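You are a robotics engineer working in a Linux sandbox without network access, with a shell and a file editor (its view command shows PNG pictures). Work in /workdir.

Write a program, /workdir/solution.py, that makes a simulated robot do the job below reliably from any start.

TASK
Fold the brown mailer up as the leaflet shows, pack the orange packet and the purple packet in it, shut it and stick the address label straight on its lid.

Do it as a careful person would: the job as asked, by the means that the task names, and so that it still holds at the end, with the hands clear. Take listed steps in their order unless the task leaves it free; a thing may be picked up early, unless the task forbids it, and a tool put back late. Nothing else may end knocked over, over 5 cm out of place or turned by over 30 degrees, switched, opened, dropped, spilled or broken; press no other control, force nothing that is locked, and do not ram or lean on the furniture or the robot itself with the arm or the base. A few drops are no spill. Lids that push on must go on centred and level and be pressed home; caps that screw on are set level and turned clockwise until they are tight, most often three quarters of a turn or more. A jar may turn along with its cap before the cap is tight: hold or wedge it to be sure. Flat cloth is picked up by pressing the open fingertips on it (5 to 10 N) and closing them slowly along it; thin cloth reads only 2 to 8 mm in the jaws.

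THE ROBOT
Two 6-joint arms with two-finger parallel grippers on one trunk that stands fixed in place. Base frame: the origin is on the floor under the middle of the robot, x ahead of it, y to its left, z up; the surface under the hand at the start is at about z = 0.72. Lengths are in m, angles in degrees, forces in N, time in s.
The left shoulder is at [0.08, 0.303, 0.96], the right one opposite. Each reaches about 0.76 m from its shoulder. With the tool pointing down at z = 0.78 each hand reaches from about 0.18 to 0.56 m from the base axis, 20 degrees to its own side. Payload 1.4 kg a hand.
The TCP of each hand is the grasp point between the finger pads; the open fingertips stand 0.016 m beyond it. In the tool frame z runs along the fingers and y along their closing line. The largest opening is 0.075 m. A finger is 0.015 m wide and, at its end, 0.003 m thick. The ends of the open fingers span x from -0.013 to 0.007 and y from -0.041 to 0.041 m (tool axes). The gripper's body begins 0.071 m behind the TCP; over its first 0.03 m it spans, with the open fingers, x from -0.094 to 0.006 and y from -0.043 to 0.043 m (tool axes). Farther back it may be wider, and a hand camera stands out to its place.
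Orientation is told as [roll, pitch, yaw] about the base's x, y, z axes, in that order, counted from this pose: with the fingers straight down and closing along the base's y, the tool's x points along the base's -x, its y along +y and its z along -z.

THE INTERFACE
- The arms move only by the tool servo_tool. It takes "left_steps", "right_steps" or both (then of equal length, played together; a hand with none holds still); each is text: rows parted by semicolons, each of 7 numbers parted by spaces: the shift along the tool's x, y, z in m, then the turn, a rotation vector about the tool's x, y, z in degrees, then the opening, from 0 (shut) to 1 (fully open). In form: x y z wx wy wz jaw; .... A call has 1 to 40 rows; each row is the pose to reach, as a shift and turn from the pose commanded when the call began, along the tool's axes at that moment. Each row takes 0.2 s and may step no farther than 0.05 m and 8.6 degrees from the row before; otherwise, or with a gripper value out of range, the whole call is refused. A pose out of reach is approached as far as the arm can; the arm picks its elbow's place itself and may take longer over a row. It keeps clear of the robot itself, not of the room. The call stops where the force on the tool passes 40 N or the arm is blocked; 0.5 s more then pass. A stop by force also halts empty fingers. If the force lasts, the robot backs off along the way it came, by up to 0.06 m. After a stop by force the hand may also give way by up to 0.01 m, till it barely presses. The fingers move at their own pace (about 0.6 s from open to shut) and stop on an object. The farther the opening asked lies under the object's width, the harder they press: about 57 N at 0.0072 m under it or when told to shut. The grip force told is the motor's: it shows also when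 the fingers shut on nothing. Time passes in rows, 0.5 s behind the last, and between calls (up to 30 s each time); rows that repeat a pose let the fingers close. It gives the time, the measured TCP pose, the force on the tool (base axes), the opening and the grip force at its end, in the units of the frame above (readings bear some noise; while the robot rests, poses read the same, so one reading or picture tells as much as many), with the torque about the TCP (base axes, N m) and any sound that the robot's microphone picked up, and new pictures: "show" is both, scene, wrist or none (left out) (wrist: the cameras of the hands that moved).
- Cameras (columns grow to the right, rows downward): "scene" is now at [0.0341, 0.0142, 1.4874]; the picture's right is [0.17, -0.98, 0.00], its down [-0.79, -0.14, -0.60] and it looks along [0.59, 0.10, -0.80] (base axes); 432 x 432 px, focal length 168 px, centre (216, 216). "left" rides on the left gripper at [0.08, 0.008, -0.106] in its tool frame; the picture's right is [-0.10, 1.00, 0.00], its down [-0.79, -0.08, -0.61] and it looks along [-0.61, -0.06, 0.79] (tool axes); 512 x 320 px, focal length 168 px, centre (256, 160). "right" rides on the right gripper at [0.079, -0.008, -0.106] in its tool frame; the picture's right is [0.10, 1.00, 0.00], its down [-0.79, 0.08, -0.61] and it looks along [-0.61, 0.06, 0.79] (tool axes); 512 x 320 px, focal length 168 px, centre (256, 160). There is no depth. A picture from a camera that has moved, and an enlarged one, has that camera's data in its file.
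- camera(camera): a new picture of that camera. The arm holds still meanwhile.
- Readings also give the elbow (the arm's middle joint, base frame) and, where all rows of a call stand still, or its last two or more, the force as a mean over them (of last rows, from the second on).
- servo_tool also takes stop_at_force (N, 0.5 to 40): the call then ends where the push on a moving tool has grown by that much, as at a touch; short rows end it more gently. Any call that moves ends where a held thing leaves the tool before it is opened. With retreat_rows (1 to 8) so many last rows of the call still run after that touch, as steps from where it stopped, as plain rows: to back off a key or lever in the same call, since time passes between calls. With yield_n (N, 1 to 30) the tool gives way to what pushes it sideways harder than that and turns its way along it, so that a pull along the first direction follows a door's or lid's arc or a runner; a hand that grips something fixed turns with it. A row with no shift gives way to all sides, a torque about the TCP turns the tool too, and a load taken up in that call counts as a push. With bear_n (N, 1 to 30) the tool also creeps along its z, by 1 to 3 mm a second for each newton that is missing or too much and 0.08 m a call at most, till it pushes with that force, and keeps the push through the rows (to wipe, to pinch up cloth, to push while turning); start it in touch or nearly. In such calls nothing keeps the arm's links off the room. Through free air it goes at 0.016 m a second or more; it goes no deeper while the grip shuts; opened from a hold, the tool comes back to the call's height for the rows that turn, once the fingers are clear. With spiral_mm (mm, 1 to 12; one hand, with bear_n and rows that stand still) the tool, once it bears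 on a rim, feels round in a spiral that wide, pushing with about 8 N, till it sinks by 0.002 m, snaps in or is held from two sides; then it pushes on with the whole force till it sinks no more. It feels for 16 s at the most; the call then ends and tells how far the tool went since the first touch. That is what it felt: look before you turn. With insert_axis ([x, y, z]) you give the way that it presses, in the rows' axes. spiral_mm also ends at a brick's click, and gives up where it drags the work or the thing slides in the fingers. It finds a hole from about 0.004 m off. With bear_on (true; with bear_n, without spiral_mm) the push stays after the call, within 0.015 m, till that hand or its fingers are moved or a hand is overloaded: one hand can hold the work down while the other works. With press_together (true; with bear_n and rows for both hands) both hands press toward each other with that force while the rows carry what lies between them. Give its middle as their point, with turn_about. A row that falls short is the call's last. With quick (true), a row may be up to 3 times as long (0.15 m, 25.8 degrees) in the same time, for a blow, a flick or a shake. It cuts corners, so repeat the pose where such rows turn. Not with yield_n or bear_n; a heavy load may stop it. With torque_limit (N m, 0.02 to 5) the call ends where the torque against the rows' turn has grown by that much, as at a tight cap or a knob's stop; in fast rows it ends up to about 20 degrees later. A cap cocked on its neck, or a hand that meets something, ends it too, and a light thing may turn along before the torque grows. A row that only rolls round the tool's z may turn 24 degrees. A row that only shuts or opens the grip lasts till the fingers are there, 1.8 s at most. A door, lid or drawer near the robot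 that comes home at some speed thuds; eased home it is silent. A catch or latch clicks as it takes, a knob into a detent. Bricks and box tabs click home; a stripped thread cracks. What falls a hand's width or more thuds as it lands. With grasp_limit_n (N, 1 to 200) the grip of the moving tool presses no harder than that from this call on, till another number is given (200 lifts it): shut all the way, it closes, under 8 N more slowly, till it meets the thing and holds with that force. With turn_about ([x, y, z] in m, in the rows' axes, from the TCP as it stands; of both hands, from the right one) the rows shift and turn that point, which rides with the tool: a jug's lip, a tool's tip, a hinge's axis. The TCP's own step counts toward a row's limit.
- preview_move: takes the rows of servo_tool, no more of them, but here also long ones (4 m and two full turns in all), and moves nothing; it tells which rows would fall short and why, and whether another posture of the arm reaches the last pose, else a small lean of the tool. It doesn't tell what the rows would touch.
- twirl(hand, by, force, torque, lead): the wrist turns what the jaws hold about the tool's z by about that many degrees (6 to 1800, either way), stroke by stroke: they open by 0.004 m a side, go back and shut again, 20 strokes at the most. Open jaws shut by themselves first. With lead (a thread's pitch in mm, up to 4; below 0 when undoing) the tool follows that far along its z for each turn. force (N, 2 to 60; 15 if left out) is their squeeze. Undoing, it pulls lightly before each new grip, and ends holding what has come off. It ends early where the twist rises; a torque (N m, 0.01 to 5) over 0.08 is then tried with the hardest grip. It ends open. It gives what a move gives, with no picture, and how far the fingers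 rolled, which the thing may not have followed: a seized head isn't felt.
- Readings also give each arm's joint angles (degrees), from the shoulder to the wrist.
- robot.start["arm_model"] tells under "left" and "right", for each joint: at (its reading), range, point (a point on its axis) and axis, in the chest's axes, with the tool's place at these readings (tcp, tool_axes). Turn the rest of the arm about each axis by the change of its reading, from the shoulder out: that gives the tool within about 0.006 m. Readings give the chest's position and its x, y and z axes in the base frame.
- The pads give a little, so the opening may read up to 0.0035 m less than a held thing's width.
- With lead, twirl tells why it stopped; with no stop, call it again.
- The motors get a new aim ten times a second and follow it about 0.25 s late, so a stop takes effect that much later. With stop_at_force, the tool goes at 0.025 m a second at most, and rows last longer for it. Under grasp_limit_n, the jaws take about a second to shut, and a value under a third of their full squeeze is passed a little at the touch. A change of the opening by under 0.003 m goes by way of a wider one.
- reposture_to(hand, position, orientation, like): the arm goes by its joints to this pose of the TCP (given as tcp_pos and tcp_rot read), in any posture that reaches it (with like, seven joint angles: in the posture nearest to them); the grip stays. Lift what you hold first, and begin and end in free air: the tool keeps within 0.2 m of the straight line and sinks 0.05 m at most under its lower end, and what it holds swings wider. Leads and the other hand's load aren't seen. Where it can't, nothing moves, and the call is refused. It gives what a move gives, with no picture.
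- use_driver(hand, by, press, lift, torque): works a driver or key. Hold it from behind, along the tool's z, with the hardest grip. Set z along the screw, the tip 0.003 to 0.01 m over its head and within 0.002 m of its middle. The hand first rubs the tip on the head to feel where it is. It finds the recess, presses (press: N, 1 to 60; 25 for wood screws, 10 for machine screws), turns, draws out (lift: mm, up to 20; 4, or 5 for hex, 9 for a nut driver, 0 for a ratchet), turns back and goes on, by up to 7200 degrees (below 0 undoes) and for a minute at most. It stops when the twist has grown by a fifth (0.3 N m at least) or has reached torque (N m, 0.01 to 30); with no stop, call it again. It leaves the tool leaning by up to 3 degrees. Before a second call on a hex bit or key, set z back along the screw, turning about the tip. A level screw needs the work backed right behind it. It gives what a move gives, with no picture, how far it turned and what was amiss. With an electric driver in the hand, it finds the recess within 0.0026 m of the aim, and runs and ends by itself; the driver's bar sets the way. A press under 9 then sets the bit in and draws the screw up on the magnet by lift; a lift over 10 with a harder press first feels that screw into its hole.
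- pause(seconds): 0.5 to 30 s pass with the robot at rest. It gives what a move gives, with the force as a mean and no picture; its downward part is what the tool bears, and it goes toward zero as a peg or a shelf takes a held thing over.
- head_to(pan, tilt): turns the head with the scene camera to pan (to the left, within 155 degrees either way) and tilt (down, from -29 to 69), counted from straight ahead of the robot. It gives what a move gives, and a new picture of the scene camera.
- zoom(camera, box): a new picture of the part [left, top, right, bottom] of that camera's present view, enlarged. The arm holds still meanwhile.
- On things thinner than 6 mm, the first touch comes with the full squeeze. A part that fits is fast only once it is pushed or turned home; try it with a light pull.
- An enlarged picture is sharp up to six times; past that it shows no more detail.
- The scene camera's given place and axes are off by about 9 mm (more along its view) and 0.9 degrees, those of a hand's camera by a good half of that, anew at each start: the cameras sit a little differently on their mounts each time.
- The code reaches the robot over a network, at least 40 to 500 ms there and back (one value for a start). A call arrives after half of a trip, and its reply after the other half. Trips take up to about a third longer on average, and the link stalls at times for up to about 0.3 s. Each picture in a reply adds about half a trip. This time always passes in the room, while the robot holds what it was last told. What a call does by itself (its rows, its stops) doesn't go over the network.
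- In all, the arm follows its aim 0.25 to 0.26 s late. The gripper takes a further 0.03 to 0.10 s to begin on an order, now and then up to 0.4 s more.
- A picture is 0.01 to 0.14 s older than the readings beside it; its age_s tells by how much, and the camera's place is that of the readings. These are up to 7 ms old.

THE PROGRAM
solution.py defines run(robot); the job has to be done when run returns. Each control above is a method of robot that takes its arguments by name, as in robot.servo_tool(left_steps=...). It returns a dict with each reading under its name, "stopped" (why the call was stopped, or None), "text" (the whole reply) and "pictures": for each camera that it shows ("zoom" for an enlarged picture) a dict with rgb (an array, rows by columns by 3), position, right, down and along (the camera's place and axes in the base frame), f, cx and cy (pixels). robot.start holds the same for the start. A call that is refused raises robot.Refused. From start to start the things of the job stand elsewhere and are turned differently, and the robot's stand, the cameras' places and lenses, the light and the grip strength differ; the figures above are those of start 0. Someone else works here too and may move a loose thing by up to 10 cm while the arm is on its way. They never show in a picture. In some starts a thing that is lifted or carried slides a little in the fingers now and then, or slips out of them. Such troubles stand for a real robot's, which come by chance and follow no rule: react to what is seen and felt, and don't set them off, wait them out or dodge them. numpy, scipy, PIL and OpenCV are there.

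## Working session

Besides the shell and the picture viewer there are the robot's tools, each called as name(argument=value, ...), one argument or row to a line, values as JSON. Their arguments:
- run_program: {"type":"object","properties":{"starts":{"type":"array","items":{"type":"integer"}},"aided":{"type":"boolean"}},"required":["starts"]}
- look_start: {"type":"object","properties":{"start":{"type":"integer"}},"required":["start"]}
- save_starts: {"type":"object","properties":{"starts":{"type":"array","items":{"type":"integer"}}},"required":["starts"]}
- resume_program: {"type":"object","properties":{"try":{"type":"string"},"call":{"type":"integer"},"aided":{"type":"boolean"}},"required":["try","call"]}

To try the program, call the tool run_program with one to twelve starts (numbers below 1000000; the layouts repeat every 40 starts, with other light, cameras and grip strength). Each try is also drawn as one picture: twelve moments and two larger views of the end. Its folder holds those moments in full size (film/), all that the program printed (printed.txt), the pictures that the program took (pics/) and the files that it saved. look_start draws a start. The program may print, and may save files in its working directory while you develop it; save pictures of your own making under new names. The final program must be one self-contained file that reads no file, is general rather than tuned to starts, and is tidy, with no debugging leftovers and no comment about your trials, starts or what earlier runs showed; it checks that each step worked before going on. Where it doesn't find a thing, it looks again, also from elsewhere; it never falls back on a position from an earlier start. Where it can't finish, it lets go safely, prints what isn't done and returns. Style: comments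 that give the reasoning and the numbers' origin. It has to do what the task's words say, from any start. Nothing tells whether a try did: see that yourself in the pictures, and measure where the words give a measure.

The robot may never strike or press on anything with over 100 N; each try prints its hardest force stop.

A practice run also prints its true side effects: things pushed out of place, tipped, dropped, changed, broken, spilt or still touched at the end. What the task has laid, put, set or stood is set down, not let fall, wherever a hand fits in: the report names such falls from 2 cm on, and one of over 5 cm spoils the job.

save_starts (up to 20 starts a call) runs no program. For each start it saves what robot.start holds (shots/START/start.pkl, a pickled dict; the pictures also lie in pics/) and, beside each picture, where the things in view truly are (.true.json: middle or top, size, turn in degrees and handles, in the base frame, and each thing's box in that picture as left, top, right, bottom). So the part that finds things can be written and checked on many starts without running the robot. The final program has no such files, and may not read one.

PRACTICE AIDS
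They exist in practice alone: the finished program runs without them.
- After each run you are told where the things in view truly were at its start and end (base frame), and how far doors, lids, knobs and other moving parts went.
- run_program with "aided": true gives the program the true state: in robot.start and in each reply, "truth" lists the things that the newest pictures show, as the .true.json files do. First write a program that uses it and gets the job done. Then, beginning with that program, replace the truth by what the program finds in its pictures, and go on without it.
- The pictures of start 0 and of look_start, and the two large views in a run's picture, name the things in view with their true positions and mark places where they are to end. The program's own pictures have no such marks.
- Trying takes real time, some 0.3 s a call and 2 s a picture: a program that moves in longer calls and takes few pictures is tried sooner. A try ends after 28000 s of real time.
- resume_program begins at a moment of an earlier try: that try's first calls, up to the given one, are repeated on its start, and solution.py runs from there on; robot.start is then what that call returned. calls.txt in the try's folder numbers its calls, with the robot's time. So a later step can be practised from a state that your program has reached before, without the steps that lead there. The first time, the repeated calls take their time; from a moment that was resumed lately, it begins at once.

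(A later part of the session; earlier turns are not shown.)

```bash
cd /workdir && wc -l src/* && cat mk.sh && cat dev/harness.py && ls
```

```text
   118 src/10_geometry.py
    70 src/20_kinematics.py
   152 src/30_vision.py
    62 src/40_blank.py
   204 src/45_panels.py
   193 src/50_rig.py
    75 src/60_calibrate.py
    97 src/65_things.py
   133 src/70_bench.py
   169 src/71_placing.py
   209 src/72_walls.py
    48 src/74_ears.py
   156 src/76_sides.py
    28 src/78_flaps.py
    82 src/80_packets.py
    90 src/85_lid.py
   125 src/88_label.py
    65 src/90_job.py
  2076 total
#!/bin/bash
# dev build: src + harness [+ experiment file].  mk.sh [run-number first-step [stop-step]] ; X=file adds an experiment
cd /workdir; cat src/*.py dev/harness.py $X > solution.py
if [ -n "$2" ]; then D=$(basename runs/$(printf %03d ${1%%s*})_start$([[ $1 == *s* ]] && echo ${1#*s} || echo "*")); echo "RESUME=('$D',$2)" >> solution.py; echo $D $(python3 -c "import pickle;print(pickle.load(open('runs/$D/state_$2.pkl','rb'))[0])"); fi
[ -n "$3" ] && echo "STOP=$3" >> solution.py
[ -n "$STOP" ] && echo "STOP=$STOP" >> solution.py
python3 -c "exec(open('solution.py').read())"


# development only: logging, state saving and restoring
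import pickle,time,os,traceback,sys
np.set_printoptions(precision=1,suppress=True,linewidth=200)
RESUME=None;STOP=99;TRACE=()
def log(*a):
    with open('log.txt','a') as f: print(*[round(float(x),2) if isinstance(x,(float,np.floating)) else x for x in a],file=f)
AB={'front':'F','back':'B','lid':'Lid','tuck':'Tk'};LONG={'front':'front wall','back':'back wall','lid':'lid','tuck':'tuck flap'}
for _s in HANDS:
    for _k,_n,_a in(('front ear','front ear','fe'),('back ear','back ear','be'),('outer','outer wall','o'),('top','wall top','t'),('inner','inner wall','i'),('wing','lid wing','w')): LONG[f'{_s} {_k}']=f'{_s} {_n}';AB[f'{_s} {_k}']=_s[0].upper()+_a
def caller(skip=()):
    f=sys._getframe(2)
    while f and (f.f_code.co_name in ('go','move','play','send','follow','settle','f','<listcomp>','<dictcomp>','measure')+tuple(skip) or f.f_code.co_name[0]=='_'): f=f.f_back
    return f'{f.f_code.co_name}:{f.f_lineno-f.f_code.co_firstlineno}'
class Spy:
    def __init__(s,robot,n=0): s.r=robot;s.start=robot.start;s.Refused=robot.Refused;s.n=n;s.T={};s.eat(robot.start)
    def eat(s,r):
        s.now={t['name']:t for t in r.get('truth') or []};s.T.update(s.now);s.t=r.get('time_s',s.__dict__.get('t',0))
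    def __getattr__(s,k):
        def f(**kw):
            r=getattr(s.r,k)(**kw);s.n+=1;s.eat(r)
            if k=='servo_tool':
                for l in r['text'].split('\n'):
                    if not l.startswith(('left_','right_','time_s','chest','head pan')) and 'joints allow' not in l and 'stops so far' not in l:
                        key=caller().split(':')[0],l[:14];G[key]=G.get(key,0)+1
                        if 'stopped in' in l: open('stops.txt','a').write(l+'\n')
                        if G[key]<3 or 'heard' in l: log('   !',s.n,caller(),l.replace(', approached as far as the arm can','').split('; the comm')[0].split('(the read')[0][:130])
            return r
        return f
def truth_pose(rig,name='brown mailer'):
    m=rig.robot.now.get(name);return m and on_table(m['centre'][0]*1000,m['centre'][1]*1000,m['yaw'])
def true_angles(rig): return {n:rig.robot.now['brown mailer '+l]['now'] for n,l in LONG.items() if 'brown mailer '+l in rig.robot.now}
def keep(rig,p,tag,state=None,extra=None):
    n=rig.robot.n;im=p.rgb.astype('u1').copy()
    if state is not None:
        S=Shape(state);pts=S.rim();v=~S.hides(pts,p.pose.p)
        for q in p.project(pts[v]): cv2.circle(im,tuple(np.rint(q*16).astype(int)),10,(255,0,0),-1,shift=4)
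    cv2.putText(im,f'{n} {tag}',(4,16),0,.55,(255,255,0),2);cv2.imwrite(f's{n:04d}.jpg',im[...,::-1])
    b=G['bench'].box or Pose()
    pickle.dump((tag,'scene',p.rgb.astype('u1'),p.pose.p,p.pose.R,p.f,p.centre,rig.robot.now,b.p,b.R,extra),open(f's{n:04d}.pkl','wb'))
G={};LASTA={};I_=lambda v:str(np.rint(v).astype(int))
def err(rig,pose,name='brown mailer',period=360):
    t=truth_pose(rig,name)
    if not t: return ''
    d=rig.__dict__.get('d0') or Pose();e=(d@t).inverse()@pose;m=rig.robot.now[name]
    return f" d[{e.p[0]:.0f} {e.p[1]:.0f} {wrap(e.yaw,period):.0f}]"+(f" tilt{m['tilt']}" if m['tilt'] else '')
_solve=Fit.solve
def _solve2(s,likely,before):
    st=_solve(s,likely,before);G['fit']=s,st,likely,before;return st
Fit.solve=_solve2
_look=Bench.look
def _look2(b,*a,**k):
    was=b.box;r=_look(b,*a,**k);rig=b.rig;fit,st,likely,before=G['fit'];c=caller();m=fit.misfit(st);mv=was.inverse()@b.box
    keep(rig,fit.picture,c,st,dict(state=st,likely=likely,before=before,expected=fit.expected,spread=fit.spread,card=fit.card.astype('f2')))
    T=true_angles(rig);s=''
    for n,v in b.angles.items():
        t=T.get(n);l=LASTA.get(n,(0,0));t_=l[1] if t is None else t
        if abs(v-l[0])>4 or abs(t_-l[1])>4: s+=f' {AB[n]}={v:.0f}'+('' if t is None else '.' if abs(t-v)<2.5 else f'/{t:.0f}');LASTA[n]=v,t_
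    log(f"#{rig.robot.n} {c}"+(f" mv[{mv.p[0]:.0f} {mv.p[1]:.0f} {mv.yaw:.0f}]" if np.hypot(*mv.p[:2])>2.5 or abs(mv.yaw)>1.5 else '')+err(rig,b.box).replace('-0 ','0 ').replace('-0]','0]').replace(' d[0 0 0]','')+(f' MIS={m:.3f}' if m>.004 else '')+s)
    return r
Bench.look=_look2
_find=find
def _find2(rig,what,*a,**k):
    n=rig.robot.n;p=_find(rig,what,*a,**k);o=G.get(what);G[what]=p
    if o is None or np.linalg.norm(o.p-p.p)>3 or rig.robot.n-n>2: log(f"#{rig.robot.n} find {what} {I_(p.p[:2])} {p.yaw:.0f} c{G['contrast']:.2f} n{rig.robot.n-n}"+err(rig,p,what.replace('label','address label'),180))
    return p
find=_find2
_match=match_outline
def _match2(picture,likeness,outline,*a):
    p,c=_match(picture,likeness,outline,*a);G['contrast']=c;rig=G['bench'].rig;w=caller()
    keep(rig,picture,f'{w} {c:.2f}')
    if not w.startswith(('find:','search_b')): log(f"#{rig.robot.n} match {w} {I_(p.p[:2])} {p.yaw:.0f} c{c:.2f}"+(err(rig,p,'address label') if 'label' in w else ''))
    return p,c
match_outline=_match2
_move=Rig.move
def _move2(rig,*a,**k):
    r=_move(rig,*a,**k);c=caller(('hold_down','let_go','feel_table'));b=G['bench'];s=f"#{rig.robot.n} t{rig.robot.t:.0f} {c}"
    if b.box is not None:
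        s+=err(rig,b.box);T=true_angles(rig);L=G.setdefault('L',{})
        for n,v in T.items():
            if abs(v-L.get(n,0))>1.5: s+=f' {AB[n]}={v:.0f}';L[n]=v
        for h in HANDS:
            if k.get(h) is None and h in b.ways_out: s+=f" H{np.linalg.norm(rig.reply[h+'_wrist_force']):.0f}"
            if k.get(h) is not None:
                f=np.array((-SIDE[h],1,1));R=b.box.R.T
                s+=f" |{h[0]} {I_(b.tip(h).p)} e{I_(f*(R@(rig.tip(h).p-rig.aim(h).p)))} F{I_(f*(R@rig.reply[h+'_wrist_force']))}"+(f" w{rig.width(h):.1f}" if rig.width(h)>.1 else '')
    with open('trace.txt','a') as f: print(s,file=f)
    return r
Rig.move=_move2
_send=Rig.send
def _send2(s,rows,o):
    for h,p in rows.items():
        r=[joint_room(h,x[0]) for x in p]
        if min(r)<1.01: log('   ! limit',s.robot.n+1,caller(),h,sum(x<1.01 for x in r),'of',len(r))
    return _send(s,rows,o)
Rig.send=_send2
def _enc(o):
    if isinstance(o,(Pose,Arm,Picture,Table,Rig,Bench)): return ('@',type(o).__name__,{k:_enc(v) for k,v in o.__dict__.items() if k not in('robot','smooth','redness')})
    if isinstance(o,dict): return {k:_enc(v) for k,v in o.items()}
    if isinstance(o,(list,tuple)): return type(o)(map(_enc,o))
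    return o
def _dec(o):
    if isinstance(o,tuple) and len(o)==3 and isinstance(o[0],str) and o[0]=='@':
        x=object.__new__(globals()[o[1]]);x.__dict__=_dec(o[2]);return x
    if isinstance(o,dict): return {k:_dec(v) for k,v in o.items()}
    if isinstance(o,(list,tuple)): return type(o)(map(_dec,o))
    return o
def snap(b,tag,cam='scene',point=(0,20,30),r=170):
    keep(b.rig,b.rig.close_up(b.box@point,r) if cam=='scene' else b.rig.hand_picture(cam),tag)
def before_steps(b): pass
def run(robot):
    first=0
    if RESUME:
        first=RESUME[1];n,b,la=pickle.load(open(f'/workdir/runs/{RESUME[0]}/state_{first}.pkl','rb'));b=_dec(b);b.rig.robot=Spy(robot,n);LASTA.update(la)
    else: b=Bench(Rig(Spy(robot)))
    G['bench']=b;rig=b.rig
    try:
        before_steps(b)
        for i,(name,step,*args) in list(enumerate(STEPS+[('END',None)]))[first:]:
            rig.reply={k:v for k,v in rig.reply.items() if k not in('pictures','truth')}
            pickle.dump((rig.robot.n,_enc(b),LASTA),open(f'state_{i}.pkl','wb'))
            log(f'== {i} {name} call {rig.robot.n} t{rig.robot.t:.0f}',f'box {I_(b.box.p[:2])} {b.box.yaw:.0f}' if b.box else '')
            if not step:
                snap(b,'end',r=110);l=truth_pose(rig,'address label')
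                if l: d=truth_pose(rig).inverse()@l;log('label',d.p[:2],d.yaw,rig.robot.now['address label'],{AB[k]:v for k,v in true_angles(rig).items()})
            if i>=STOP or not step: break
            step(b,*args)
            if i==0 and truth_pose(rig): rig.d0=b.box@truth_pose(rig).inverse()
    except Exception as e: log('EXC',repr(e),[f'{f.name}:{f.line[:40]}' for f in traceback.extract_tb(e.__traceback__)[1:] if f.name[0]!='_'][-4:])
dev
last.sh
lg.py
lg.sh
mk.sh
old
pic.sh
pics
runs
shots
solution.py
src
start0
tools
tr.sh
```

```bash
cd /workdir && cat src/10_geometry.py src/50_rig.py src/70_bench.py
```

```text
import re
from contextlib import suppress
from functools import cached_property
from itertools import permutations, product

import cv2
import numpy as np
from scipy.ndimage import gaussian_filter, map_coordinates
from scipy.optimize import least_squares
from scipy.spatial.transform import Rotation

MM = 0.001
TABLE_Z = 720.0                     # from the task's text
WORK_MIDDLE, WORK_REACH = np.array([(470, 0), (310, 590)])      # the part of the table that is searched
HANDS = ("left", "right")
X, Y, Z = np.eye(3)


class Failed(Exception):
    """A step could not be done, even after looking and trying again."""


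def attempts(count, complaint):
    """For loops that are left once their step has worked: running out of tries is a failure."""
    yield from range(count)
    raise Failed(complaint)


# ---------------------------------------------------------------- geometry

def sin(degrees):
    return np.sin(np.radians(degrees))


def cos(degrees):
    return np.cos(np.radians(degrees))


def atan2(y, x):
    return np.degrees(np.arctan2(y, x))


def wrap(degrees, period=360):
    return (degrees + period / 2) % period - period / 2


def unit(v):
    v = np.asarray(v, float)
    return v / np.linalg.norm(v, axis=-1, keepdims=True)


def blend(at, table):
    """Linear interpolation between the rows of a table {where: row}."""
    return np.array([np.interp(at, list(table), column) for column in zip(*table.values())])


def rx(a):
    c, s = cos(a), sin(a)
    return np.array([[1, 0, 0], [0, c, -s], [0, s, c]])


def ry(a):
    c, s = cos(a), sin(a)
    return np.array([[c, 0, s], [0, 1, 0], [-s, 0, c]])


def rz(a):
    c, s = cos(a), sin(a)
    return np.array([[c, -s, 0], [s, c, 0], [0, 0, 1]])


def turn(vector):
    """Rotation matrix of a rotation vector in degrees."""
    return cv2.Rodrigues(np.radians(np.asarray(vector, float)))[0]


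def turn_vector(matrix):
    return Rotation.from_matrix(matrix).as_rotvec(degrees=True)


class Pose:
    """A frame: its origin p, in mm like all lengths here, and its axes as the columns of R."""

    def __init__(self, p=(0, 0, 0), R=np.eye(3)):
        self.p, self.R = np.array(p, float), np.array(R, float)

    def __matmul__(self, other):
        if isinstance(other, Pose):
            return Pose(self.p + self.R @ other.p, self.R @ other.R)
        return np.asarray(other, float) @ self.R.T + self.p

    def inverse(self):
        return Pose(-self.R.T @ self.p, self.R.T)

    def shifted(self, by):
        return Pose(self.p + by, self.R)

    def toward(self, other, share):
        return Pose(self.p + share * (other.p - self.p),
                    self.R @ turn(share * turn_vector(self.R.T @ other.R)))

    @property
    def yaw(self):
        return atan2(self.R[1, 0], self.R[0, 0])


def on_table(x, y, yaw):
    return Pose((x, y, TABLE_Z), rz(yaw))


def rectangle(left, right, near, far):
    return np.array([(left, near), (right, near), (right, far), (left, far)], float)


def both_halves(half):
    return np.array(half + [(-x, y) for x, y in half[::-1]], float)


# ----------------------------------------------------------------- the rig

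FULL_OPENING = 75.0


def hand_at(p, heading, lean=0.0, toward=0.0):
    """Fingertips at p, pointing down, with the gripper's body on the `heading` side of them and
    its camera opposite; then the whole hand leant by `lean` to the side `toward`."""
    return Pose(p, turn(lean * np.array([-sin(toward), cos(toward), 0])) @ rz(heading) @ FINGERS_DOWN)


def steps_between(starts, goals, shift, angle):
    """Even steps from one (pose, opening) of each hand to the next, none over `shift` and `angle`."""
    count = 1
    for hand, (start, was) in starts.items():
        goal, opening = goals[hand]
        # The fingers need three rows for their whole way.
        count = max(count, np.linalg.norm(goal.p - start.p) / shift, abs(opening - was) / 25.01,
                    np.linalg.norm(turn_vector(start.R.T @ goal.R)) / angle)
    return [{hand: (start.toward(goals[hand][0], share), was + share * (goals[hand][1] - was))
             for hand, (start, was) in starts.items()} for share in np.linspace(0, 1, int(np.ceil(count)) + 1)[1:]]


class Arm:
    """One arm's commanded pose, and what tells its true pose from the one that it reads."""

    def __init__(self, hand):
        self.hand = hand
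        self.offsets = np.zeros(6)      # true joint angles less those read
        self.mount = None               # the camera's true pose in the tips' frame
        self.command = None
        self.in_step = True             # whether `command` is known to be the robot's own
        self.opening = FULL_OPENING

    def true(self, read):
        return forward(self.hand, inverse(self.hand, read) + self.offsets)

    def as_read(self, true):
        """The pose to ask for. Where a joint would pass its limit, the hand leans to keep the tips in place."""
        def miss(joints):
            pose = forward(self.hand, joints + self.offsets)
            return np.r_[pose.p - true.p, 0.2 * turn_vector(true.R.T @ pose.R)]

        q, limits = inverse(self.hand, true) - self.offsets, (JOINT_LOW + 1, JOINT_HIGH - 1)
        if (q != np.clip(q, *limits)).any():
            q = least_squares(miss, np.clip(q, *limits), bounds=limits, method="dogbox", max_nfev=15).x
        return forward(self.hand, q)


class Rig:
    """Both arms and the cameras, addressed in true poses of the base frame."""

    def __init__(self, robot):
        self.robot = robot
        self.reply = robot.start
        self.clicks = 0                 # how many the microphone has picked up
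        self.views = {camera: Picture(data) for camera, data in robot.start["pictures"].items()}
        self.head = None                # the scene camera's calibrated pose
        self.arms = {hand: Arm(hand) for hand in HANDS}
        for hand, arm in self.arms.items():
            arm.command = self.read(hand)
            arm.mount = arm.command.inverse() @ self.views[hand].pose

    def read(self, hand):
        roll, pitch, yaw = self.reply[hand + "_tcp_rot"]
        R = rz(yaw) @ ry(pitch) @ rx(roll) @ FINGERS_DOWN
        return Pose(np.array(self.reply[hand + "_tcp_pos"]) / MM, R) @ TCP_TO_TIP

    def tip(self, hand):
        return self.arms[hand].true(self.read(hand))

    def aim(self, hand):
        return self.arms[hand].true(self.arms[hand].command)

    def width(self, hand):
        return self.reply[hand + "_grip_width"] / MM

    def move(self, step=25.0, rest=0, left=None, right=None, **options):
        """Go through each hand's waypoints, the n-th of both together, at most `step` mm a row.

        A waypoint is a pose or (pose, opening). Returns why the robot stopped short, or None.
        """
        paths = {hand: path if isinstance(path, list) else [path]
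                 for hand, path in zip(HANDS, (left, right)) if path is not None}
        here, rows = {hand: (self.aim(hand), self.arms[hand].opening) for hand in paths}, []
        for index in range(max(map(len, paths.values()))):
            there = {hand: path[min(index, len(path) - 1)] for hand, path in paths.items()}
            there = {hand: goal if isinstance(goal, tuple) else (goal, here[hand][1]) for hand, goal in there.items()}
            rows += [{hand: (self.arms[hand].as_read(pose), opening) for hand, (pose, opening) in row.items()}
                     for row in steps_between(here, there, step, min(7.5, step))]
            here = there
        return self.play(rows + rows[-1:] * rest, options)

    def settle(self, hand, pose, opening, within=1.5):
        """Friction stops the joints short. Aim beyond `pose` by what is missing until the tips are there."""
        aim = pose
        for _ in range(4):
            self.move(8, **{hand: (aim, opening)})
            lag = pose.p - self.tip(hand).p
            if np.linalg.norm(lag) < within:
                break
            aim = aim.shifted(0.8 * lag)

    def play(self, rows, options):
        overloads = 0
        still = {hand: (arm.command, arm.opening) for hand, arm in self.arms.items()}
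        while rows:
            # The robot refuses rows of over 50 mm or 8.6 degrees, and calls of over 40 rows.
            before = [{hand: (self.arms[hand].command, self.arms[hand].opening) for hand in rows[0]}] + rows
            rows = [part for start, goal in zip(before, rows) for part in steps_between(start, goal, 46, 8.4)]
            stopped = self.send({hand: [row[hand] for row in rows[:40]] for hand in rows[0]}, options)
            if not stopped:
                rows = rows[40:]
                continue
            # Card that gives way between the fingers looks to the robot like a lost load, and
            # card that snaps makes the force peak for a moment. Neither is a reason to give up.
            overloads += "left the tool" not in stopped
            if "stop_at_force" in options or overloads > 1:
                return stopped
            # A stop slackens the other hand too, which may have been holding the mailer down.
            done = int(re.search(r"stopped in row (\d+)", self.reply["text"])[1]) - 1
            rows = [still | row for row in rows[done:]]
        return None

    def send(self, rows, options):
        steps = {}
        for hand, path in rows.items():
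            arm = self.arms[hand]
            back, lines = arm.command.inverse(), []
            for arm.command, arm.opening in path:
                shift = back @ arm.command @ TCP_TO_TIP.inverse()
                row = [*(shift.p + TCP_TO_TIP.p) * MM, *turn_vector(shift.R), arm.opening / FULL_OPENING]
                lines.append(" ".join(f"{value:.5f}" for value in row))
            steps[hand + "_steps"] = "; ".join(lines)
        self.reply = self.robot.servo_tool(**steps, **options)
        self.clicks += self.reply["text"].count("click")
        for hand in HANDS:
            # Rows count from the robot's own command, which stays where a cut-short move ended.
            if self.reply["stopped"] or f"{hand} hand out of reach" in self.reply["text"]:
                self.arms[hand].command, self.arms[hand].in_step = self.read(hand), False
        return self.reply["stopped"]

    def get_in_step(self, hand):
        """After a stop under load, the reading may be 10 mm from the robot's command. A move to
        a pose of the base frame, made in free air, sets that command anew."""
        if not self.arms[hand].in_step:
            self.arms[hand].command, self.arms[hand].in_step = self.read(hand), True
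            position, orientation, like = (self.reply[f"{hand}_{key}"] for key in ("tcp_pos", "tcp_rot", "joint angles"))
            with suppress(self.robot.Refused):
                self.reply = self.robot.reposture_to(hand=hand, position=position, orientation=orientation, like=like)

    def hand_picture(self, hand):
        picture = Picture(self.robot.camera(camera=hand)["pictures"][hand])
        picture.pose = self.tip(hand) @ self.arms[hand].mount
        return picture

    def aim_head(self, pan):
        self.head = Picture(self.robot.head_to(pan=pan, tilt=60)["pictures"]["scene"]).pose

    def close_up(self, points, margin, camera="scene"):
        """An enlarged picture of these points and of `margin` mm around them."""
        view, points = self.views[camera], np.reshape(points, (-1, 3))
        pose = self.tip(camera) @ self.arms[camera].mount if camera in HANDS else self.head
        pixels, size = view.project(points, pose), np.array(view.rgb.shape[1::-1])
        middle = np.clip((pixels.min(0) + pixels.max(0)) / 2, 0, size - 1)
        half = np.ptp(pixels, axis=0) / 2 + view.f * margin / np.linalg.norm(points[0] - pose.p)
        half = size * (half / size).max()
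        box = np.clip([middle - half, middle + half], 0, size - 1)
        picture = Picture(self.robot.zoom(camera=camera, box=[int(v) for v in box.flat])["pictures"]["zoom"])
        picture.pose = pose
        return picture

    def table_picture(self):
        corners = WORK_MIDDLE + rectangle(-1, 1, -1, 1) * WORK_REACH
        return self.close_up(np.insert(corners, 2, TABLE_Z, 1), 0)

    def wait(self, seconds):
        self.reply = self.robot.pause(seconds=seconds)

    def park(self, *hands):
        """Out of the scene camera's view of the work, high over everything on the table."""
        poses = {hand: hand_at((240, 455 * SIDE[hand], 950), 10 * SIDE[hand]) for hand in hands}
        self.move(40, **poses)
        for hand, pose in poses.items():
            if np.linalg.norm(self.tip(hand).p - pose.p) > 60:
                # An elbow that has flipped only comes back by way of the joints.
                self.reply = self.robot.reposture_to(
                    hand=hand, position=list(pose @ -TCP_TO_TIP.p * MM), orientation=[0, 0, 10 * SIDE[hand]],
                    like=self.robot.start[hand + "_joint angles"])
                self.arms[hand].in_step = False
            self.get_in_step(hand)


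# --------------------------------------------------------------- the bench

def stance(heading, out=0.0, back=0.0):
    """A hand's axes over the mailer: see hand_at; it leans `out` toward +x and `back` toward +y."""
    return hand_at((0, 0, 0), heading, np.hypot(out, back), atan2(back, out)).R


def placed(point, axes, spot=(0, 0, 0)):
    """The hand pose with these axes that brings `spot`, in the tips' frame, to `point`."""
    return Pose(point - axes @ spot, axes)


def flank(side, depth):
    """A spot on the outer face of a shut finger, which is 3.3 mm thick and tapers by 1 in 5."""
    return np.array([0, side * (3.3 + 0.2 * depth), -depth])


def front_edge(depth):
    return np.array([6.0, 0, -depth])


# How far, in degrees, a crease may be from where it is believed to be: lying flat or locked,
# lifted with its parent but never bent, bent earlier, and just worked on.
FIRM, FRESH, LOOSE, UNKNOWN = 0.3, 3, 5, 30
ASIDE = Pose((170, -35, 120), stance(135, 30, -12))     # where a hand waits, out of the camera's way


class Bench:
    """The mailer as last seen, and moves in its frame. These are written for the right hand and
    the right side of the mailer, and mirrored for the left."""

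    def __init__(self, rig):
        self.rig = rig
        self.box = self.home = self.table = self.packets = None
        self.angles = dict.fromkeys(FOLDS, 0.0)
        self.beliefs = dict.fromkeys(FOLDS, (0.0, FIRM))
        self.ways_out = {}

    def side(self, hand):
        """The angles of the middle panels and of those on this hand's side, by kind."""
        return {kind: self.angles[panel_name(kind, hand)] for kind in CREASES}

    def look(self, hand="right", bent=None, camera="scene"):
        """Measure the mailer's place and angles; `bent` tells where the last step should have left creases."""
        for free in set(HANDS) - set(self.ways_out):
            self.rig.get_in_step(free)
        bent = {panel_name(kind, hand): angle for kind, angle in (bent or {}).items()}
        lifted = set(bent)
        for name in FOLDS:
            if PARENT[name] in lifted:
                lifted.add(name)
                # Ears and wings may get bent by the way; the long creases of the lid do not.
                if self.beliefs[name] == (0.0, FIRM) and name not in ("lid", "tuck"):
                    self.beliefs[name] = 0.0, FRESH
        self.beliefs |= {name: (angle, UNKNOWN) for name, angle in bent.items()}
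        shape, misfit = self.fit(camera, self.box, bent, 40)
        if misfit > 0.02 and camera == "scene":
            # The mailer may have been moved out of the picture, and a wide one tells where to.
            shape, misfit = min((shape, misfit), self.fit(camera, self.fit(camera, self.box, bent, 160)[0].box, bent, 40),
                                key=lambda fitted: fitted[1])
            if misfit > 0.1:
                raise Failed("the mailer does not look as it should")
        self.angles = shape.angles
        if camera == "scene":
            self.box = shape.box
        self.beliefs |= {name: (shape.angles[name], LOOSE) for name in FOLDS if self.beliefs[name][1] > FRESH}
        return self.side(hand)

    def fit(self, camera, box, bent, margin):
        place = [*box.p[:2], box.yaw]
        expected, spread = np.array([(value, 10) for value in place] + list(self.beliefs.values())).T
        likely, before = (np.array(place + list(angles.values())) for angles in (self.angles | bent, self.angles))
        picture = self.rig.close_up(np.vstack([Shape(likely).rim(), Shape(before).rim()]), margin, camera)
        fit = Fit(picture, self.table.card_on_mat(picture), expected, spread)
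        state = fit.solve(likely, before)
        return Shape(state), fit.misfit(state)

    @staticmethod
    def mirrored(hand, pose):
        flip = -SIDE[hand]
        return Pose(pose.p * (flip, 1, 1), np.diag([flip, 1, 1]) @ pose.R @ np.diag([1, flip, 1]))

    def tip(self, hand):
        return self.mirrored(hand, self.box.inverse() @ self.rig.tip(hand))

    def waypoint(self, hand, pose, opening=0.0, force=(0, 0, 0)):
        force = self.box.R @ (np.array(force) * (-SIDE[hand], 1, 1))
        return pushing(hand, self.box @ self.mirrored(hand, pose), force), opening

    def go(self, paths, step=25.0, **options):
        """`paths` gives each hand's waypoints: a pose (fingers shut), or (pose, opening[, force])."""
        return self.rig.move(step, **options, **{
            hand: [self.waypoint(hand, *(point if isinstance(point, tuple) else (point,))) for point in path]
            for hand, path in paths.items()})

    def has_moved(self):
        """Measure the mailer's place alone."""
        before, beliefs = self.box, self.beliefs
        self.beliefs = {name: (angle, FIRM) for name, angle in self.angles.items()}
        self.look()
        self.beliefs = beliefs
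        return not is_at(self.box, before, 6)

    def lock(self, hand, angles):
        for kind, angle in angles.items():
            self.angles[panel_name(kind, hand)], self.beliefs[panel_name(kind, hand)] = angle, (angle, FIRM)

    def let_go(self, hand):
        if hand in self.ways_out:
            self.go({hand: [(self.tip(hand).shifted(3 * Z), self.rig.arms[hand].opening), *self.ways_out.pop(hand)]})
            self.rig.get_in_step(hand)

    def feel_table(self, hand, pose):
        """How much higher than at `pose` the table is. Pressed on it, the arm yields 1 mm for 3.5 N,
        and its joints' friction reads as 3 N."""
        self.go({hand: [pose.shifted(z * Z) for z in (6, -3)]}, 5)
        return (self.rig.reply[hand + "_wrist_force"][2] - 3) / 3.5 - 3

    def follow(self, hand, path, most=5.0):
        """Go through (pose, opening, force) waypoints one by one. Where the tips lag, because the
        card resists more than `force`, lean on harder, by up to `most` N."""
        axes, extra = self.box.R * (-SIDE[hand], 1, 1), np.zeros(3)
        for pose, opening, force in path:
            for _ in range(3):
                self.go({hand: [(pose, opening, force + extra)]}, 10)
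                lag = pose.p - self.tip(hand).p
                # The added 1 mm per N keeps the stiff direction, along the hand, from taking all the force.
                extra += np.linalg.solve(axes.T @ give(hand, self.rig.tip(hand)) @ axes + np.eye(3), lag)
                extra *= min(1, most / (np.linalg.norm(extra) + 1e-9))
                if np.linalg.norm(lag) < 4:
                    break
```

```bash
cd /workdir && cat src/71_placing.py src/72_walls.py
```

```text
# ------------------------------------------------- laying the mailer ready
# All folds are within reach of both arms only when the front wall faces the robot, and the
# floor's middle is 360 to 400 mm ahead of it.

BLANK_MIDDLE = np.array([0, 45.0, 0])
# Around the mailer, the hands and their cameras come lower than a packet and than the feeder here:
LOW_ROOM = both_halves([(160, -150), (160, -65), (222, -65), (222, 150), (150, 230), (80, 268)])
HIGH_ROOM = both_halves([(265, -150), (295, -110), (295, 45), (268, 135), (238, 200), (150, 240), (60, 263)])


def nearer_hand(y):
    return "left" if y > 0 else "right"


def work_place(table, packets):
    """Where the blank is best folded."""
    # The finger that lifts the front wall must come down either well on the table or well off it.
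    ahead = max(382, table.edge + 125) if table.edge < 275 else np.clip(382, table.edge + 62, table.edge + 88)
    turned = Pose(R=rz(-90))
    on_packets = table.overlap(table.area([outline_at(packet, PACKET_SHAPE) for packet in packets]), [outline_at(turned, LOW_ROOM)])
    cost = (0.1 * table.overlap(table.taken, [outline_at(turned, HIGH_ROOM)]) + 6 * (on_packets > 50) + 0.001 * on_packets
            + ((table.x - ahead) / 3) ** 2 + ((table.y - 30) / 22) ** 2)
    x, y, _ = table.cheapest(cost)
    # The nearer hand does the work on the front and back walls; its end of the mailer is turned toward it.
    return on_table(x, y, -90 + SIDE[nearer_hand(y)] * np.interp(x, (320, 370), (0, 5)))


def sweep(yaw, by):
    """The outlines of the blank as it turns about its middle."""
    return [outline_at(Pose(R=rz(yaw + part)), BLANK_SHAPE - BLANK_MIDDLE[:2]) for part in np.linspace(0, by, 25)]


def turning_place(table, blank, home, packets):
    """Where the blank's middle has room for the turn that is left, and that turn."""
    short, options = wrap(home.yaw - blank.yaw), []
    for by in (short, short - 360 * np.sign(short))[:1 + (abs(short) > 140)]:
        outlines = sweep(blank.yaw, by)
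        cost = (0.3 * table.overlap(table.taken, outlines, 15) + 0.006 * table.overlap(table.x < table.edge, outlines)
                + 0.05 * table.overlap(table.area([outline_at(packet, PACKET_SHAPE) for packet in packets]), outlines, 10)
                + 0.5 * table.distance(blank @ BLANK_MIDDLE) + 0.4 * table.distance(home @ BLANK_MIDDLE) + abs(by))
        options.append((cost.min(), by, table.cheapest(cost)))
    return min(options)[:0:-1]


def pressing_at(hand, point):
    """A hand that presses on a point of the table; far out it leans toward its shoulder."""
    way = point - arm_base(hand)
    ahead, far = atan2(way[1], way[0]), np.interp(np.hypot(*way[:2]), (370, 600), (0, 1))
    return hand_at(point, ahead + SIDE[hand] * 70 * far, 36 * far, ahead + 180)


def drag(rig, paths, press=8.0):
    """Press with shut fingertips, and take what lies under them along each hand's path. The tips
    grip it with a friction of 1, the table with 0.4. They go 20 mm at a time, and after each such
    stage the aim is set anew by how high they lie and how far they trail."""
    rig.move(30, **{hand: [(path[0].shifted(z * Z), 0) for z in (90, 12)] for hand, path in paths.items()})
    rig.move(5, **{hand: path[0].shifted(-4 * Z) for hand, path in paths.items()})
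    # The tips creep ahead of what is under them, so they go a little farther than it has to.
    paths = {hand: path + [path[-1].shifted(unit(path[-1].p - path[-2].p + 1e-9) * min(8, np.linalg.norm(path[-1].p - path[0].p) / 4))]
             for hand, path in paths.items()}
    corners = [{hand: (pose, 0) for hand, pose in zip(paths, poses)} for poses in zip(*paths.values())]
    stages = [stage for start, end in zip(corners, corners[1:]) for stage in steps_between(start, end, 20, 90)]
    extra, ways = {hand: np.zeros(3) for hand in paths}, {}
    stages += stages[-1:] * 2
    for before, stage in zip(corners[:1] + stages, stages):
        goals = {hand: Pose((*pose.p[:2], rig.tip(hand).p[2]), pose.R) for hand, (pose, _) in stage.items()}
        if stage is not before:
            ways = {hand: stage[hand][0].p - before[hand][0].p for hand in paths}
        rig.move(8, **{hand: pushing(hand, goal, extra[hand] + press * (0.4 * ways[hand] / (np.linalg.norm(ways[hand]) + 1) - Z))
                       for hand, goal in goals.items()})
        for hand, goal in goals.items():
            extra[hand] += 0.1 * (goal.p - rig.tip(hand).p) * (1, 1, 0)
            extra[hand] *= min(1, 6 / (np.linalg.norm(extra[hand]) + 1e-9))
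    rig.move(15, **{hand: [pushing(hand, rig.tip(hand), -press * Z), rig.tip(hand).shifted(2 * Z),
                           rig.tip(hand).shifted(90 * Z)] for hand in paths})


def stroke_on_blank(table, blank, middle, by):
    """Both hands' paths that bring the flat blank as far toward `middle` and the turn `by` as one hold allows."""
    start = blank @ Pose(BLANK_MIDDLE)
    poses = [start.toward(Pose(middle, rz(blank.yaw + by)), share) @ Pose(-BLANK_MIDDLE) for share in np.linspace(0, 1, 9)]
    spots = [(0, 225), (0, 170), (0, -80), *both_halves([(165, 0), (115, 0), (100, -78), (100, 78), (92, 165)])]
    tracks = [np.array([pose @ (*spot, CARD) for pose in poses]) for spot in spots]
    options = []
    for left, right in permutations(tracks, 2):
        reach = np.array([np.linalg.norm((track - arm_base(hand))[:, :2], axis=1) for hand, track in zip(HANDS, (left, right))])
        room = np.min([left[:, 1] - right[:, 1] - 170, np.linalg.norm(left - right, axis=1) - 225, 570 - reach.max(0),
                       reach.min(0) - 220, np.minimum(left[:, 0], right[:, 0]) - max(table.edge + 20, 270)], 0)
        count = np.argmin(np.r_[room > 0, False])
        options.append((count, room[:count + 1].min(), left, right))
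    count, _, *best = max(options, key=lambda option: option[:2])
    return {hand: [pressing_at(hand, point) for point in track[:max(count, 3)]] for hand, track in zip(HANDS, best)}


def slide_packet(rig, packet, goal):
    """Draw a packet to `goal` under the fingertips, which reach farther than the jaws."""
    hand = min(HANDS, key=lambda hand: np.linalg.norm(packet.p - arm_base(hand)))
    # Pressed ahead of its middle, the packet would tip over its long edge.
    spot = packet @ (*unit(packet.R.T @ (goal - packet.p) + 1e-9)[:2] * (8, -7), PACKET[2] + 1)
    path = []
    for share in np.linspace(0, 1, 4):
        point = spot + share * (goal - packet.p)
        way = point - arm_base(hand)
        ahead, lean = atan2(way[1], way[0]), np.interp(np.hypot(*way[:2]), (400, 650), (0, 45))
        path.append(hand_at(point, ahead + SIDE[hand] * 80, lean, ahead + 180))
    drag(rig, {hand: path}, 5)
    rig.park(hand)


def clear_packets(rig, table, packets, needed):
    """Slide the packets out of the outlines `needed`, to the nearest free places within reach."""
    for _ in range(5):
        cells = {colour: table.area([outline_at(packet, PACKET_SHAPE)]) for colour, packet in packets.items()}
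        in_way = [colour for colour in packets if (cells[colour] * table.area(needed)).sum() > 8]
        if not in_way:
            return
        colour = max(in_way, key=lambda colour: abs(packets[colour].p[1]))
        packet, other = packets[colour], sum(cells.values()) - cells[colour]
        shape = [outline_at(Pose(R=packet.R), PACKET_SHAPE)]
        reach = np.minimum(*(table.distance(arm_base(hand)) for hand in HANDS))
        cost = (0.3 * table.overlap(table.taken + other + (table.x < table.edge), shape, 20)
                + 0.3 * table.overlap(table.area(needed), shape, 12) + table.distance(packet.p)
                + 2 * np.maximum(reach - 580, 0) + 2 * np.maximum(260 - reach, 0))
        slide_packet(rig, packet, table.cheapest(cost))
        packets |= {colour: find_packet(rig, colour) for colour in packets}


def is_at(box, home, within):
    return abs(box.p[0] - home.p[0]) < within and abs(box.p[1] - home.p[1]) < 1.5 * within and abs(wrap(box.yaw - home.yaw)) < 1 + within / 3


def lay_ready(bench):
    """Turn and slide the flat blank to where it is folded."""
    rig, table, packets = bench.rig, bench.table, bench.packets
    bench.home = home = work_place(table, packets.values())
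    for attempt in attempts(16, "the mailer does not slide into place"):
        middle, by = turning_place(table, bench.box, home, packets.values())
        clear_packets(rig, table, packets, [outline_at(home, LOW_ROOM), outline_at(bench.box, BLANK_SHAPE)])
        if is_at(bench.box, home, 6 + attempt / 2):
            return
        if abs(by) < 20:
            middle = home @ BLANK_MIDDLE
        elif np.linalg.norm(middle - bench.box @ BLANK_MIDDLE) > 35:
            by = 0
        paths = stroke_on_blank(table, bench.box, middle, np.clip(by, -70, 70))
        drag(rig, paths)
        rig.park(*HANDS)
        bench.box, _ = search_blank(rig.table_picture())
        bench.look()
        packets |= {colour: find_packet(rig, colour, packet) for colour, packet in packets.items()}


def square_up(bench, within=10):
    """Slide the partly folded mailer back to its place, by its flat sides or by the tops of its side walls."""
    for attempt in range(3):
        if is_at(bench.box, bench.home, 12 if attempt else within):
            return
        paths = {}
        for hand in HANDS:
            bench.let_go(hand)
            spot = (Pose((79, -15, 57), stance(180, 22, -16)) if bench.side(hand)["outer"] > 80
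                    else Pose((160, -8, CARD), stance(180, 4, -3)))
            paths[hand] = [bench.box.toward(bench.home, share) @ bench.mirrored(hand, spot) for share in (0, 0.5, 1)]
        drag(bench.rig, paths)
        bench.box = bench.home
        bench.go({hand: [ASIDE] for hand in HANDS})
        bench.look()


# ------------------------------------------------------ front and back walls
# Card springs back: a crease keeps only a share of the bend that it was given. It is not
# springy at the end, though, and stays wherever it is left within 20 degrees under that set.

KEPT = 0.6                          # the share of its bend that a crease keeps...
SETTING_S = 8                       # ...after it has been held bent for this long
OVERBEND = 88 / KEPT
OTHER = {"left": "right", "right": "left"}


def hold_down(bench, hand, pose, opening=0.0, way=None, is_held=False, force=14):
    """Pin the mailer to the table with this hand alone. Unless the other hand has it in its jaws
    meanwhile, look before that whether it is still there, and afterwards where it has slid to."""
    way = [(point, opening) for point in (ASIDE, *(way or [pose.shifted(85 * Z)]), pose.shifted(9 * Z))]
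    for holder in HANDS:
        bench.let_go(holder)
    for _ in () if is_held else attempts(4, "the mailer does not lie still"):
        square_up(bench, 15)
        bench.go({hand: way[:2]})
        if not bench.has_moved():
            break
        bench.rig.move(**{hand: bench.rig.aim(hand).shifted(60 * Z)})
    bench.go({hand: way[1:]})
    # The tips bear first, so that leaning on does not drag the mailer.
    bench.go({hand: [(pose.shifted(-2 * Z), opening, -push * Z) for push in (0, force)]}, 5)
    bench.ways_out[hand] = way[-2::-1]
    if not is_held:
        bench.look()


def hold_floor(bench, hand):
    """Let this hand take over the holding, unless it holds the mailer already."""
    if hand not in bench.ways_out or not is_at(bench.box, bench.home, 18):
        hold_down(bench, hand, Pose((22, 13, CARD), stance(182, 34, -15)))


def pinch_up(bench, hand, tilt, lean):
    """Lift the flat front wall with one hand: one finger pins the floor behind the crease, the
    other closes on the wall's edge 65 mm away, and the hand rocks back on the first finger from
    `tilt` to `lean`. Returns the tilt that suits the next pinch."""
    def rocked(angle, width):
        return placed((50, -42, CARD), stance(180, 8, angle), (0, -width / 2, 0))

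    press, span, wide = (0, 0, -14), 65, 74
    start, end = rocked(tilt, wide), rocked(lean / 2, span)
    bench.go({hand: [(start.shifted(z * Z), wide) for z in (30, 8)]})
    bench.go({hand: [(start.shifted(-2 * Z), wide), (start.shifted(-2 * Z), wide, press)]}, 5)
    bench.go({hand: [(rocked(tilt, span), span - 20, press)]}, rest=3, grasp_limit_n=14)
    width = bench.rig.width(hand)
    # If the jaws shut too far, either the pinning finger bore too lightly or the other passed over the edge.
    amiss = (width < span - 3) * (1 if bench.tip(hand).p[1] - width / 2 < -103 else -1.5)
    bench.go({hand: [(rocked(a, span - a / 10), span - 20, press) for a in np.linspace(tilt, lean, 6)[1:]]})
    bench.go({hand: [(end, span - 20, press), (end, wide), (end, wide), (rocked(lean / 3, wide).shifted(10 * Z), wide)]})
    bench.go({hand: [(start.shifted((60, 0, 60)), wide)]}, grasp_limit_n=200)
    return tilt + amiss


def press_over(bench, hand, on_wall, side, most):
    """Press the back (`side` 1) or front (-1) wall on to the angle `most`, which the tips' place tells.
    Its ears meet the flat side panels at 135 degrees and have to bend back, which takes 10 to 20 N."""
    force, outward = 3.0, 0.0
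    while force < 22:
        _, y, z = bench.tip(hand).p
        angle = atan2(z - CARD / 2, side * y - 52.5) + 2
        if angle > most - 0.5:
            break
        normal, along = np.array([(0, -side * sin(angle), cos(angle)), (0, side * cos(angle), sin(angle))])
        # The tips creep along the card under any slanting push, so the push is steered against that.
        outward += 0.1 * (on_wall(angle).p - bench.tip(hand).p) @ along
        force += np.clip((most - angle) / 4, 1.2, 2.5)
        bench.go({hand: [(on_wall(angle + 3), 0, force * normal + outward * along)]}, 8, rest=3)
    bench.rig.wait(SETTING_S)


def on_front_wall(angle):
    """The fingers' side against the wall's edge, or, once it leans in, their tips on its face."""
    depth = np.interp(angle, (35, 60, 105, 150), (18, 20, 13, 10))
    wall, axes = folded("front", {"front": angle}), stance(180, 28, np.interp(angle, (105, 150), (0, -8)))
    if angle < 102:
        return placed(wall @ (40, -107.2, 0), axes, flank(-1, depth))
    return placed(wall @ (40, depth - 107.2, 0), axes, flank(-1, 0) + (angle > 135) * front_edge(0))


def draw_front_wall_up(bench, hand, rest):
    """Low down, the wall's edge only rises by friction, with a finger that pushes hard on it. This
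    is done beside the thumb notch, nearly in line with the holding hand, or the mailer would turn."""
    def on_edge(angle, clear=0.0):
        edge = folded("front", {"front": angle}) @ (24, -107.2 - clear, 0)
        return placed(edge, stance(180, 20, lean), flank(-1, min(depth + max(angle - 45, 0) / 2.5, 20)))

    # The finger leans under the edge as far as the robot's chest lets it.
    lean, depth = np.interp(bench.box.p[0], (312, 370), (6, -11)), min(54.7 * sin(rest) - 4, 16)
    bench.go({hand: [on_edge(rest, 8).shifted(z * Z) for z in (50, 12)]})
    bench.go({hand: [on_edge(rest, 8), on_edge(rest)] + [(on_edge(a), 0, np.interp(a, (30, 88), (9, 5)) * Y)
                                                         for a in (rest, *np.linspace(rest, 88, 8))]}, 7, rest=10)
    bench.go({hand: [on_edge(70), on_edge(45, 8), on_edge(45, 8).shifted(45 * Z), ASIDE]}, 20)


def push_front_wall(bench, hand, rest, most):
    start = on_front_wall(rest).shifted(-12 * Y)
    bench.go({hand: [start.shifted(50 * Z), start]})
    bench.go({hand: [(on_front_wall(a), 0, 3.5 * np.array((0, sin(max(a, 80)), cos(max(a, 80)))))
                     for a in np.arange(140, rest, -14)[::-1]]}, 8)
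    press_over(bench, hand, on_front_wall, -1, most)
    end = on_front_wall(70)
    bench.go({hand: [on_front_wall(120), on_front_wall(95), end, end.shifted(50 * Z), ASIDE]}, 20)


def raise_front_wall(bench):
    hand, most, tilt, enough = nearer_hand(bench.home.p[1]), OVERBEND, -3, 14
    for attempt in attempts(16, "the front wall does not stay up"):
        rest = bench.angles["front"]
        if rest > 84.5 - (most - OVERBEND) / 5:
            break
        if rest < enough:
            bench.let_go(OTHER[hand])
            square_up(bench, 22)
            tilt, enough = pinch_up(bench, hand, tilt, 33 if attempt else 26), 14
            bench.look(hand, {"front": 15})
            continue
        if OTHER[hand] not in bench.ways_out or not is_at(bench.box, bench.home, 24):
            hold_down(bench, OTHER[hand], Pose((46, 48, CARD), stance(180, 40, -1)), 64)
        if rest < 36:
            draw_front_wall_up(bench, hand, rest)
            bench.look(hand, {"front": 48})
            # If the finger has missed the edge, another pinch has to lift it higher.
            enough = 23
        else:
            push_front_wall(bench, hand, rest, most)
            most += np.clip((87 - bench.look(hand, {"front": 89})["front"]) / KEPT, 0, 5)
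    bench.let_go(OTHER[hand])
    square_up(bench, 9)


def on_wing_edge(angle, depth, clear=0.0, sag=0.0):
    """The fingers at the wing's far edge, by which the lid and the back wall are lifted as one."""
    wing = folded("wing", {"back": angle, "lid": sag})
    axes = stance(*blend(angle, {8: (70, -5, -30), 22: (75, 0, -42), 32: (78, 5, -42), 55: (80, 10, -30), 100: (85, 12, -5)}))
    if angle > 90:
        return placed(wing @ (86, 198 - depth, -clear), axes, front_edge(0))
    return placed(wing @ (86, 198 + clear, 0), axes, front_edge(depth))


def swing_back_wall(bench, hand, rest):
    bench.go({hand: [on_wing_edge(rest + 12, 0, 20).shifted(60 * X), on_wing_edge(rest, 0, 15),
                     on_wing_edge(rest, 30, 12), on_wing_edge(rest, 30)]}, 15)
    bench.go({hand: [(on_wing_edge(a, np.interp(a, (rest, 90), (30, 22)), sag=7), 0, -1.5 * Y)
                     for a in np.linspace(rest, 140, 10)]}, 8)
    bench.rig.wait(SETTING_S)
    bench.go({hand: [*(on_wing_edge(a, 22) for a in (125, 110, 95, 80, 70)), on_wing_edge(70, 0).shifted(70 * X)]})


def on_back_wall(angle, force=0.0):
    axes = stance(*blend(angle, {65: (90, 48, 15), 90: (90, 45, 8), 130: (90, 25, -5)}))
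    pose = placed(folded("back", {"back": angle}) @ (55, 97, 0), axes, front_edge(0))
    return pose, 0, force * np.array((0, -sin(angle), cos(angle)))


def push_back_wall(bench, hand, rest, most):
    behind = on_back_wall(min(rest, 82) - 12)[0]
    way = [Pose((165, 40, 115), stance(100, 30, -10)), Pose(behind.p + (90, 16, 22), stance(90, 35, -5)),
           Pose(behind.p + (40, 12, 12), stance(90, 45, 5)), behind]
    bench.go({hand: way})
    bench.go({hand: [on_back_wall(a, 3) for a in np.arange(136, rest, -14)[::-1]]}, 8)
    press_over(bench, hand, lambda angle: on_back_wall(angle)[0], 1, most)
    bench.go({hand: [on_back_wall(a) for a in np.arange(most - 20, 80, -20)] + way[::-1]}, 15)


def break_back_crease(bench):
    """No finger gets under the flat lid. So the back wall is pinned, and the floor is lifted
    by the front wall instead; once the floor is down again, the lid stands off the table."""
    def gripping(lift, depth=25):
        front = bench.angles["front"] - min(lift / 3, 18)
        wall = crease("back", lift).inverse() @ folded("front", {"front": front})
        return Pose(wall @ (50, depth - 107.2, CARD / 2), wall.R @ rx(90) @ stance(180, 29, 0))

    hand = nearer_hand(bench.home.p[1])
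    for _ in attempts(3, "the back wall does not lift"):
        hold_down(bench, OTHER[hand], Pose((48, 76, CARD), stance(180, 32, -4)))
        bench.go({hand: [(gripping(0, depth), 36) for depth in (-25, 25)]})
        bench.go({hand: [gripping(0)]}, rest=3)
        bench.go({hand: [(gripping(a), 0, 3 * np.array((0, sin(a), cos(a)))) for a in range(8, 49, 8)]}, 12, rest=22)
        bench.go({hand: [gripping(a) for a in (38, 28)]}, 15)
        bench.let_go(OTHER[hand])
        bench.go({hand: [gripping(a) for a in (20, 10, 0)]}, 12)
        # The lid outweighs the floor. It is about to swing over it, too, so the flat side is held.
        hold_down(bench, OTHER[hand], Pose((157, 0, CARD), stance(180, 39, 0)), 60, is_held=True)
        bench.go({hand: [(gripping(0, depth), 30) for depth in (25, 25, -25)] + [ASIDE]})
        if bench.look(hand, {"back": 28})["back"] > 14:
            break


def raise_back_wall(bench):
    hand, most, rest = nearer_hand(bench.home.p[1]), OVERBEND, bench.angles["back"]
    for _ in attempts(4, "the back wall does not swing up"):
        if rest > 62:
            break
        swing_back_wall(bench, hand, rest)
        rest = bench.look(hand, {"back": 78})["back"]
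    for attempt in attempts(5, "the back wall does not stay up"):
        if rest > 85.5 - attempt:
            break
        push_back_wall(bench, hand, rest, most)
        rest = bench.look(hand, {"back": 89})["back"]
        most += min((87 - rest) / KEPT, 5)
    bench.go({hand: [ASIDE]})
    bench.let_go(OTHER[hand])
```

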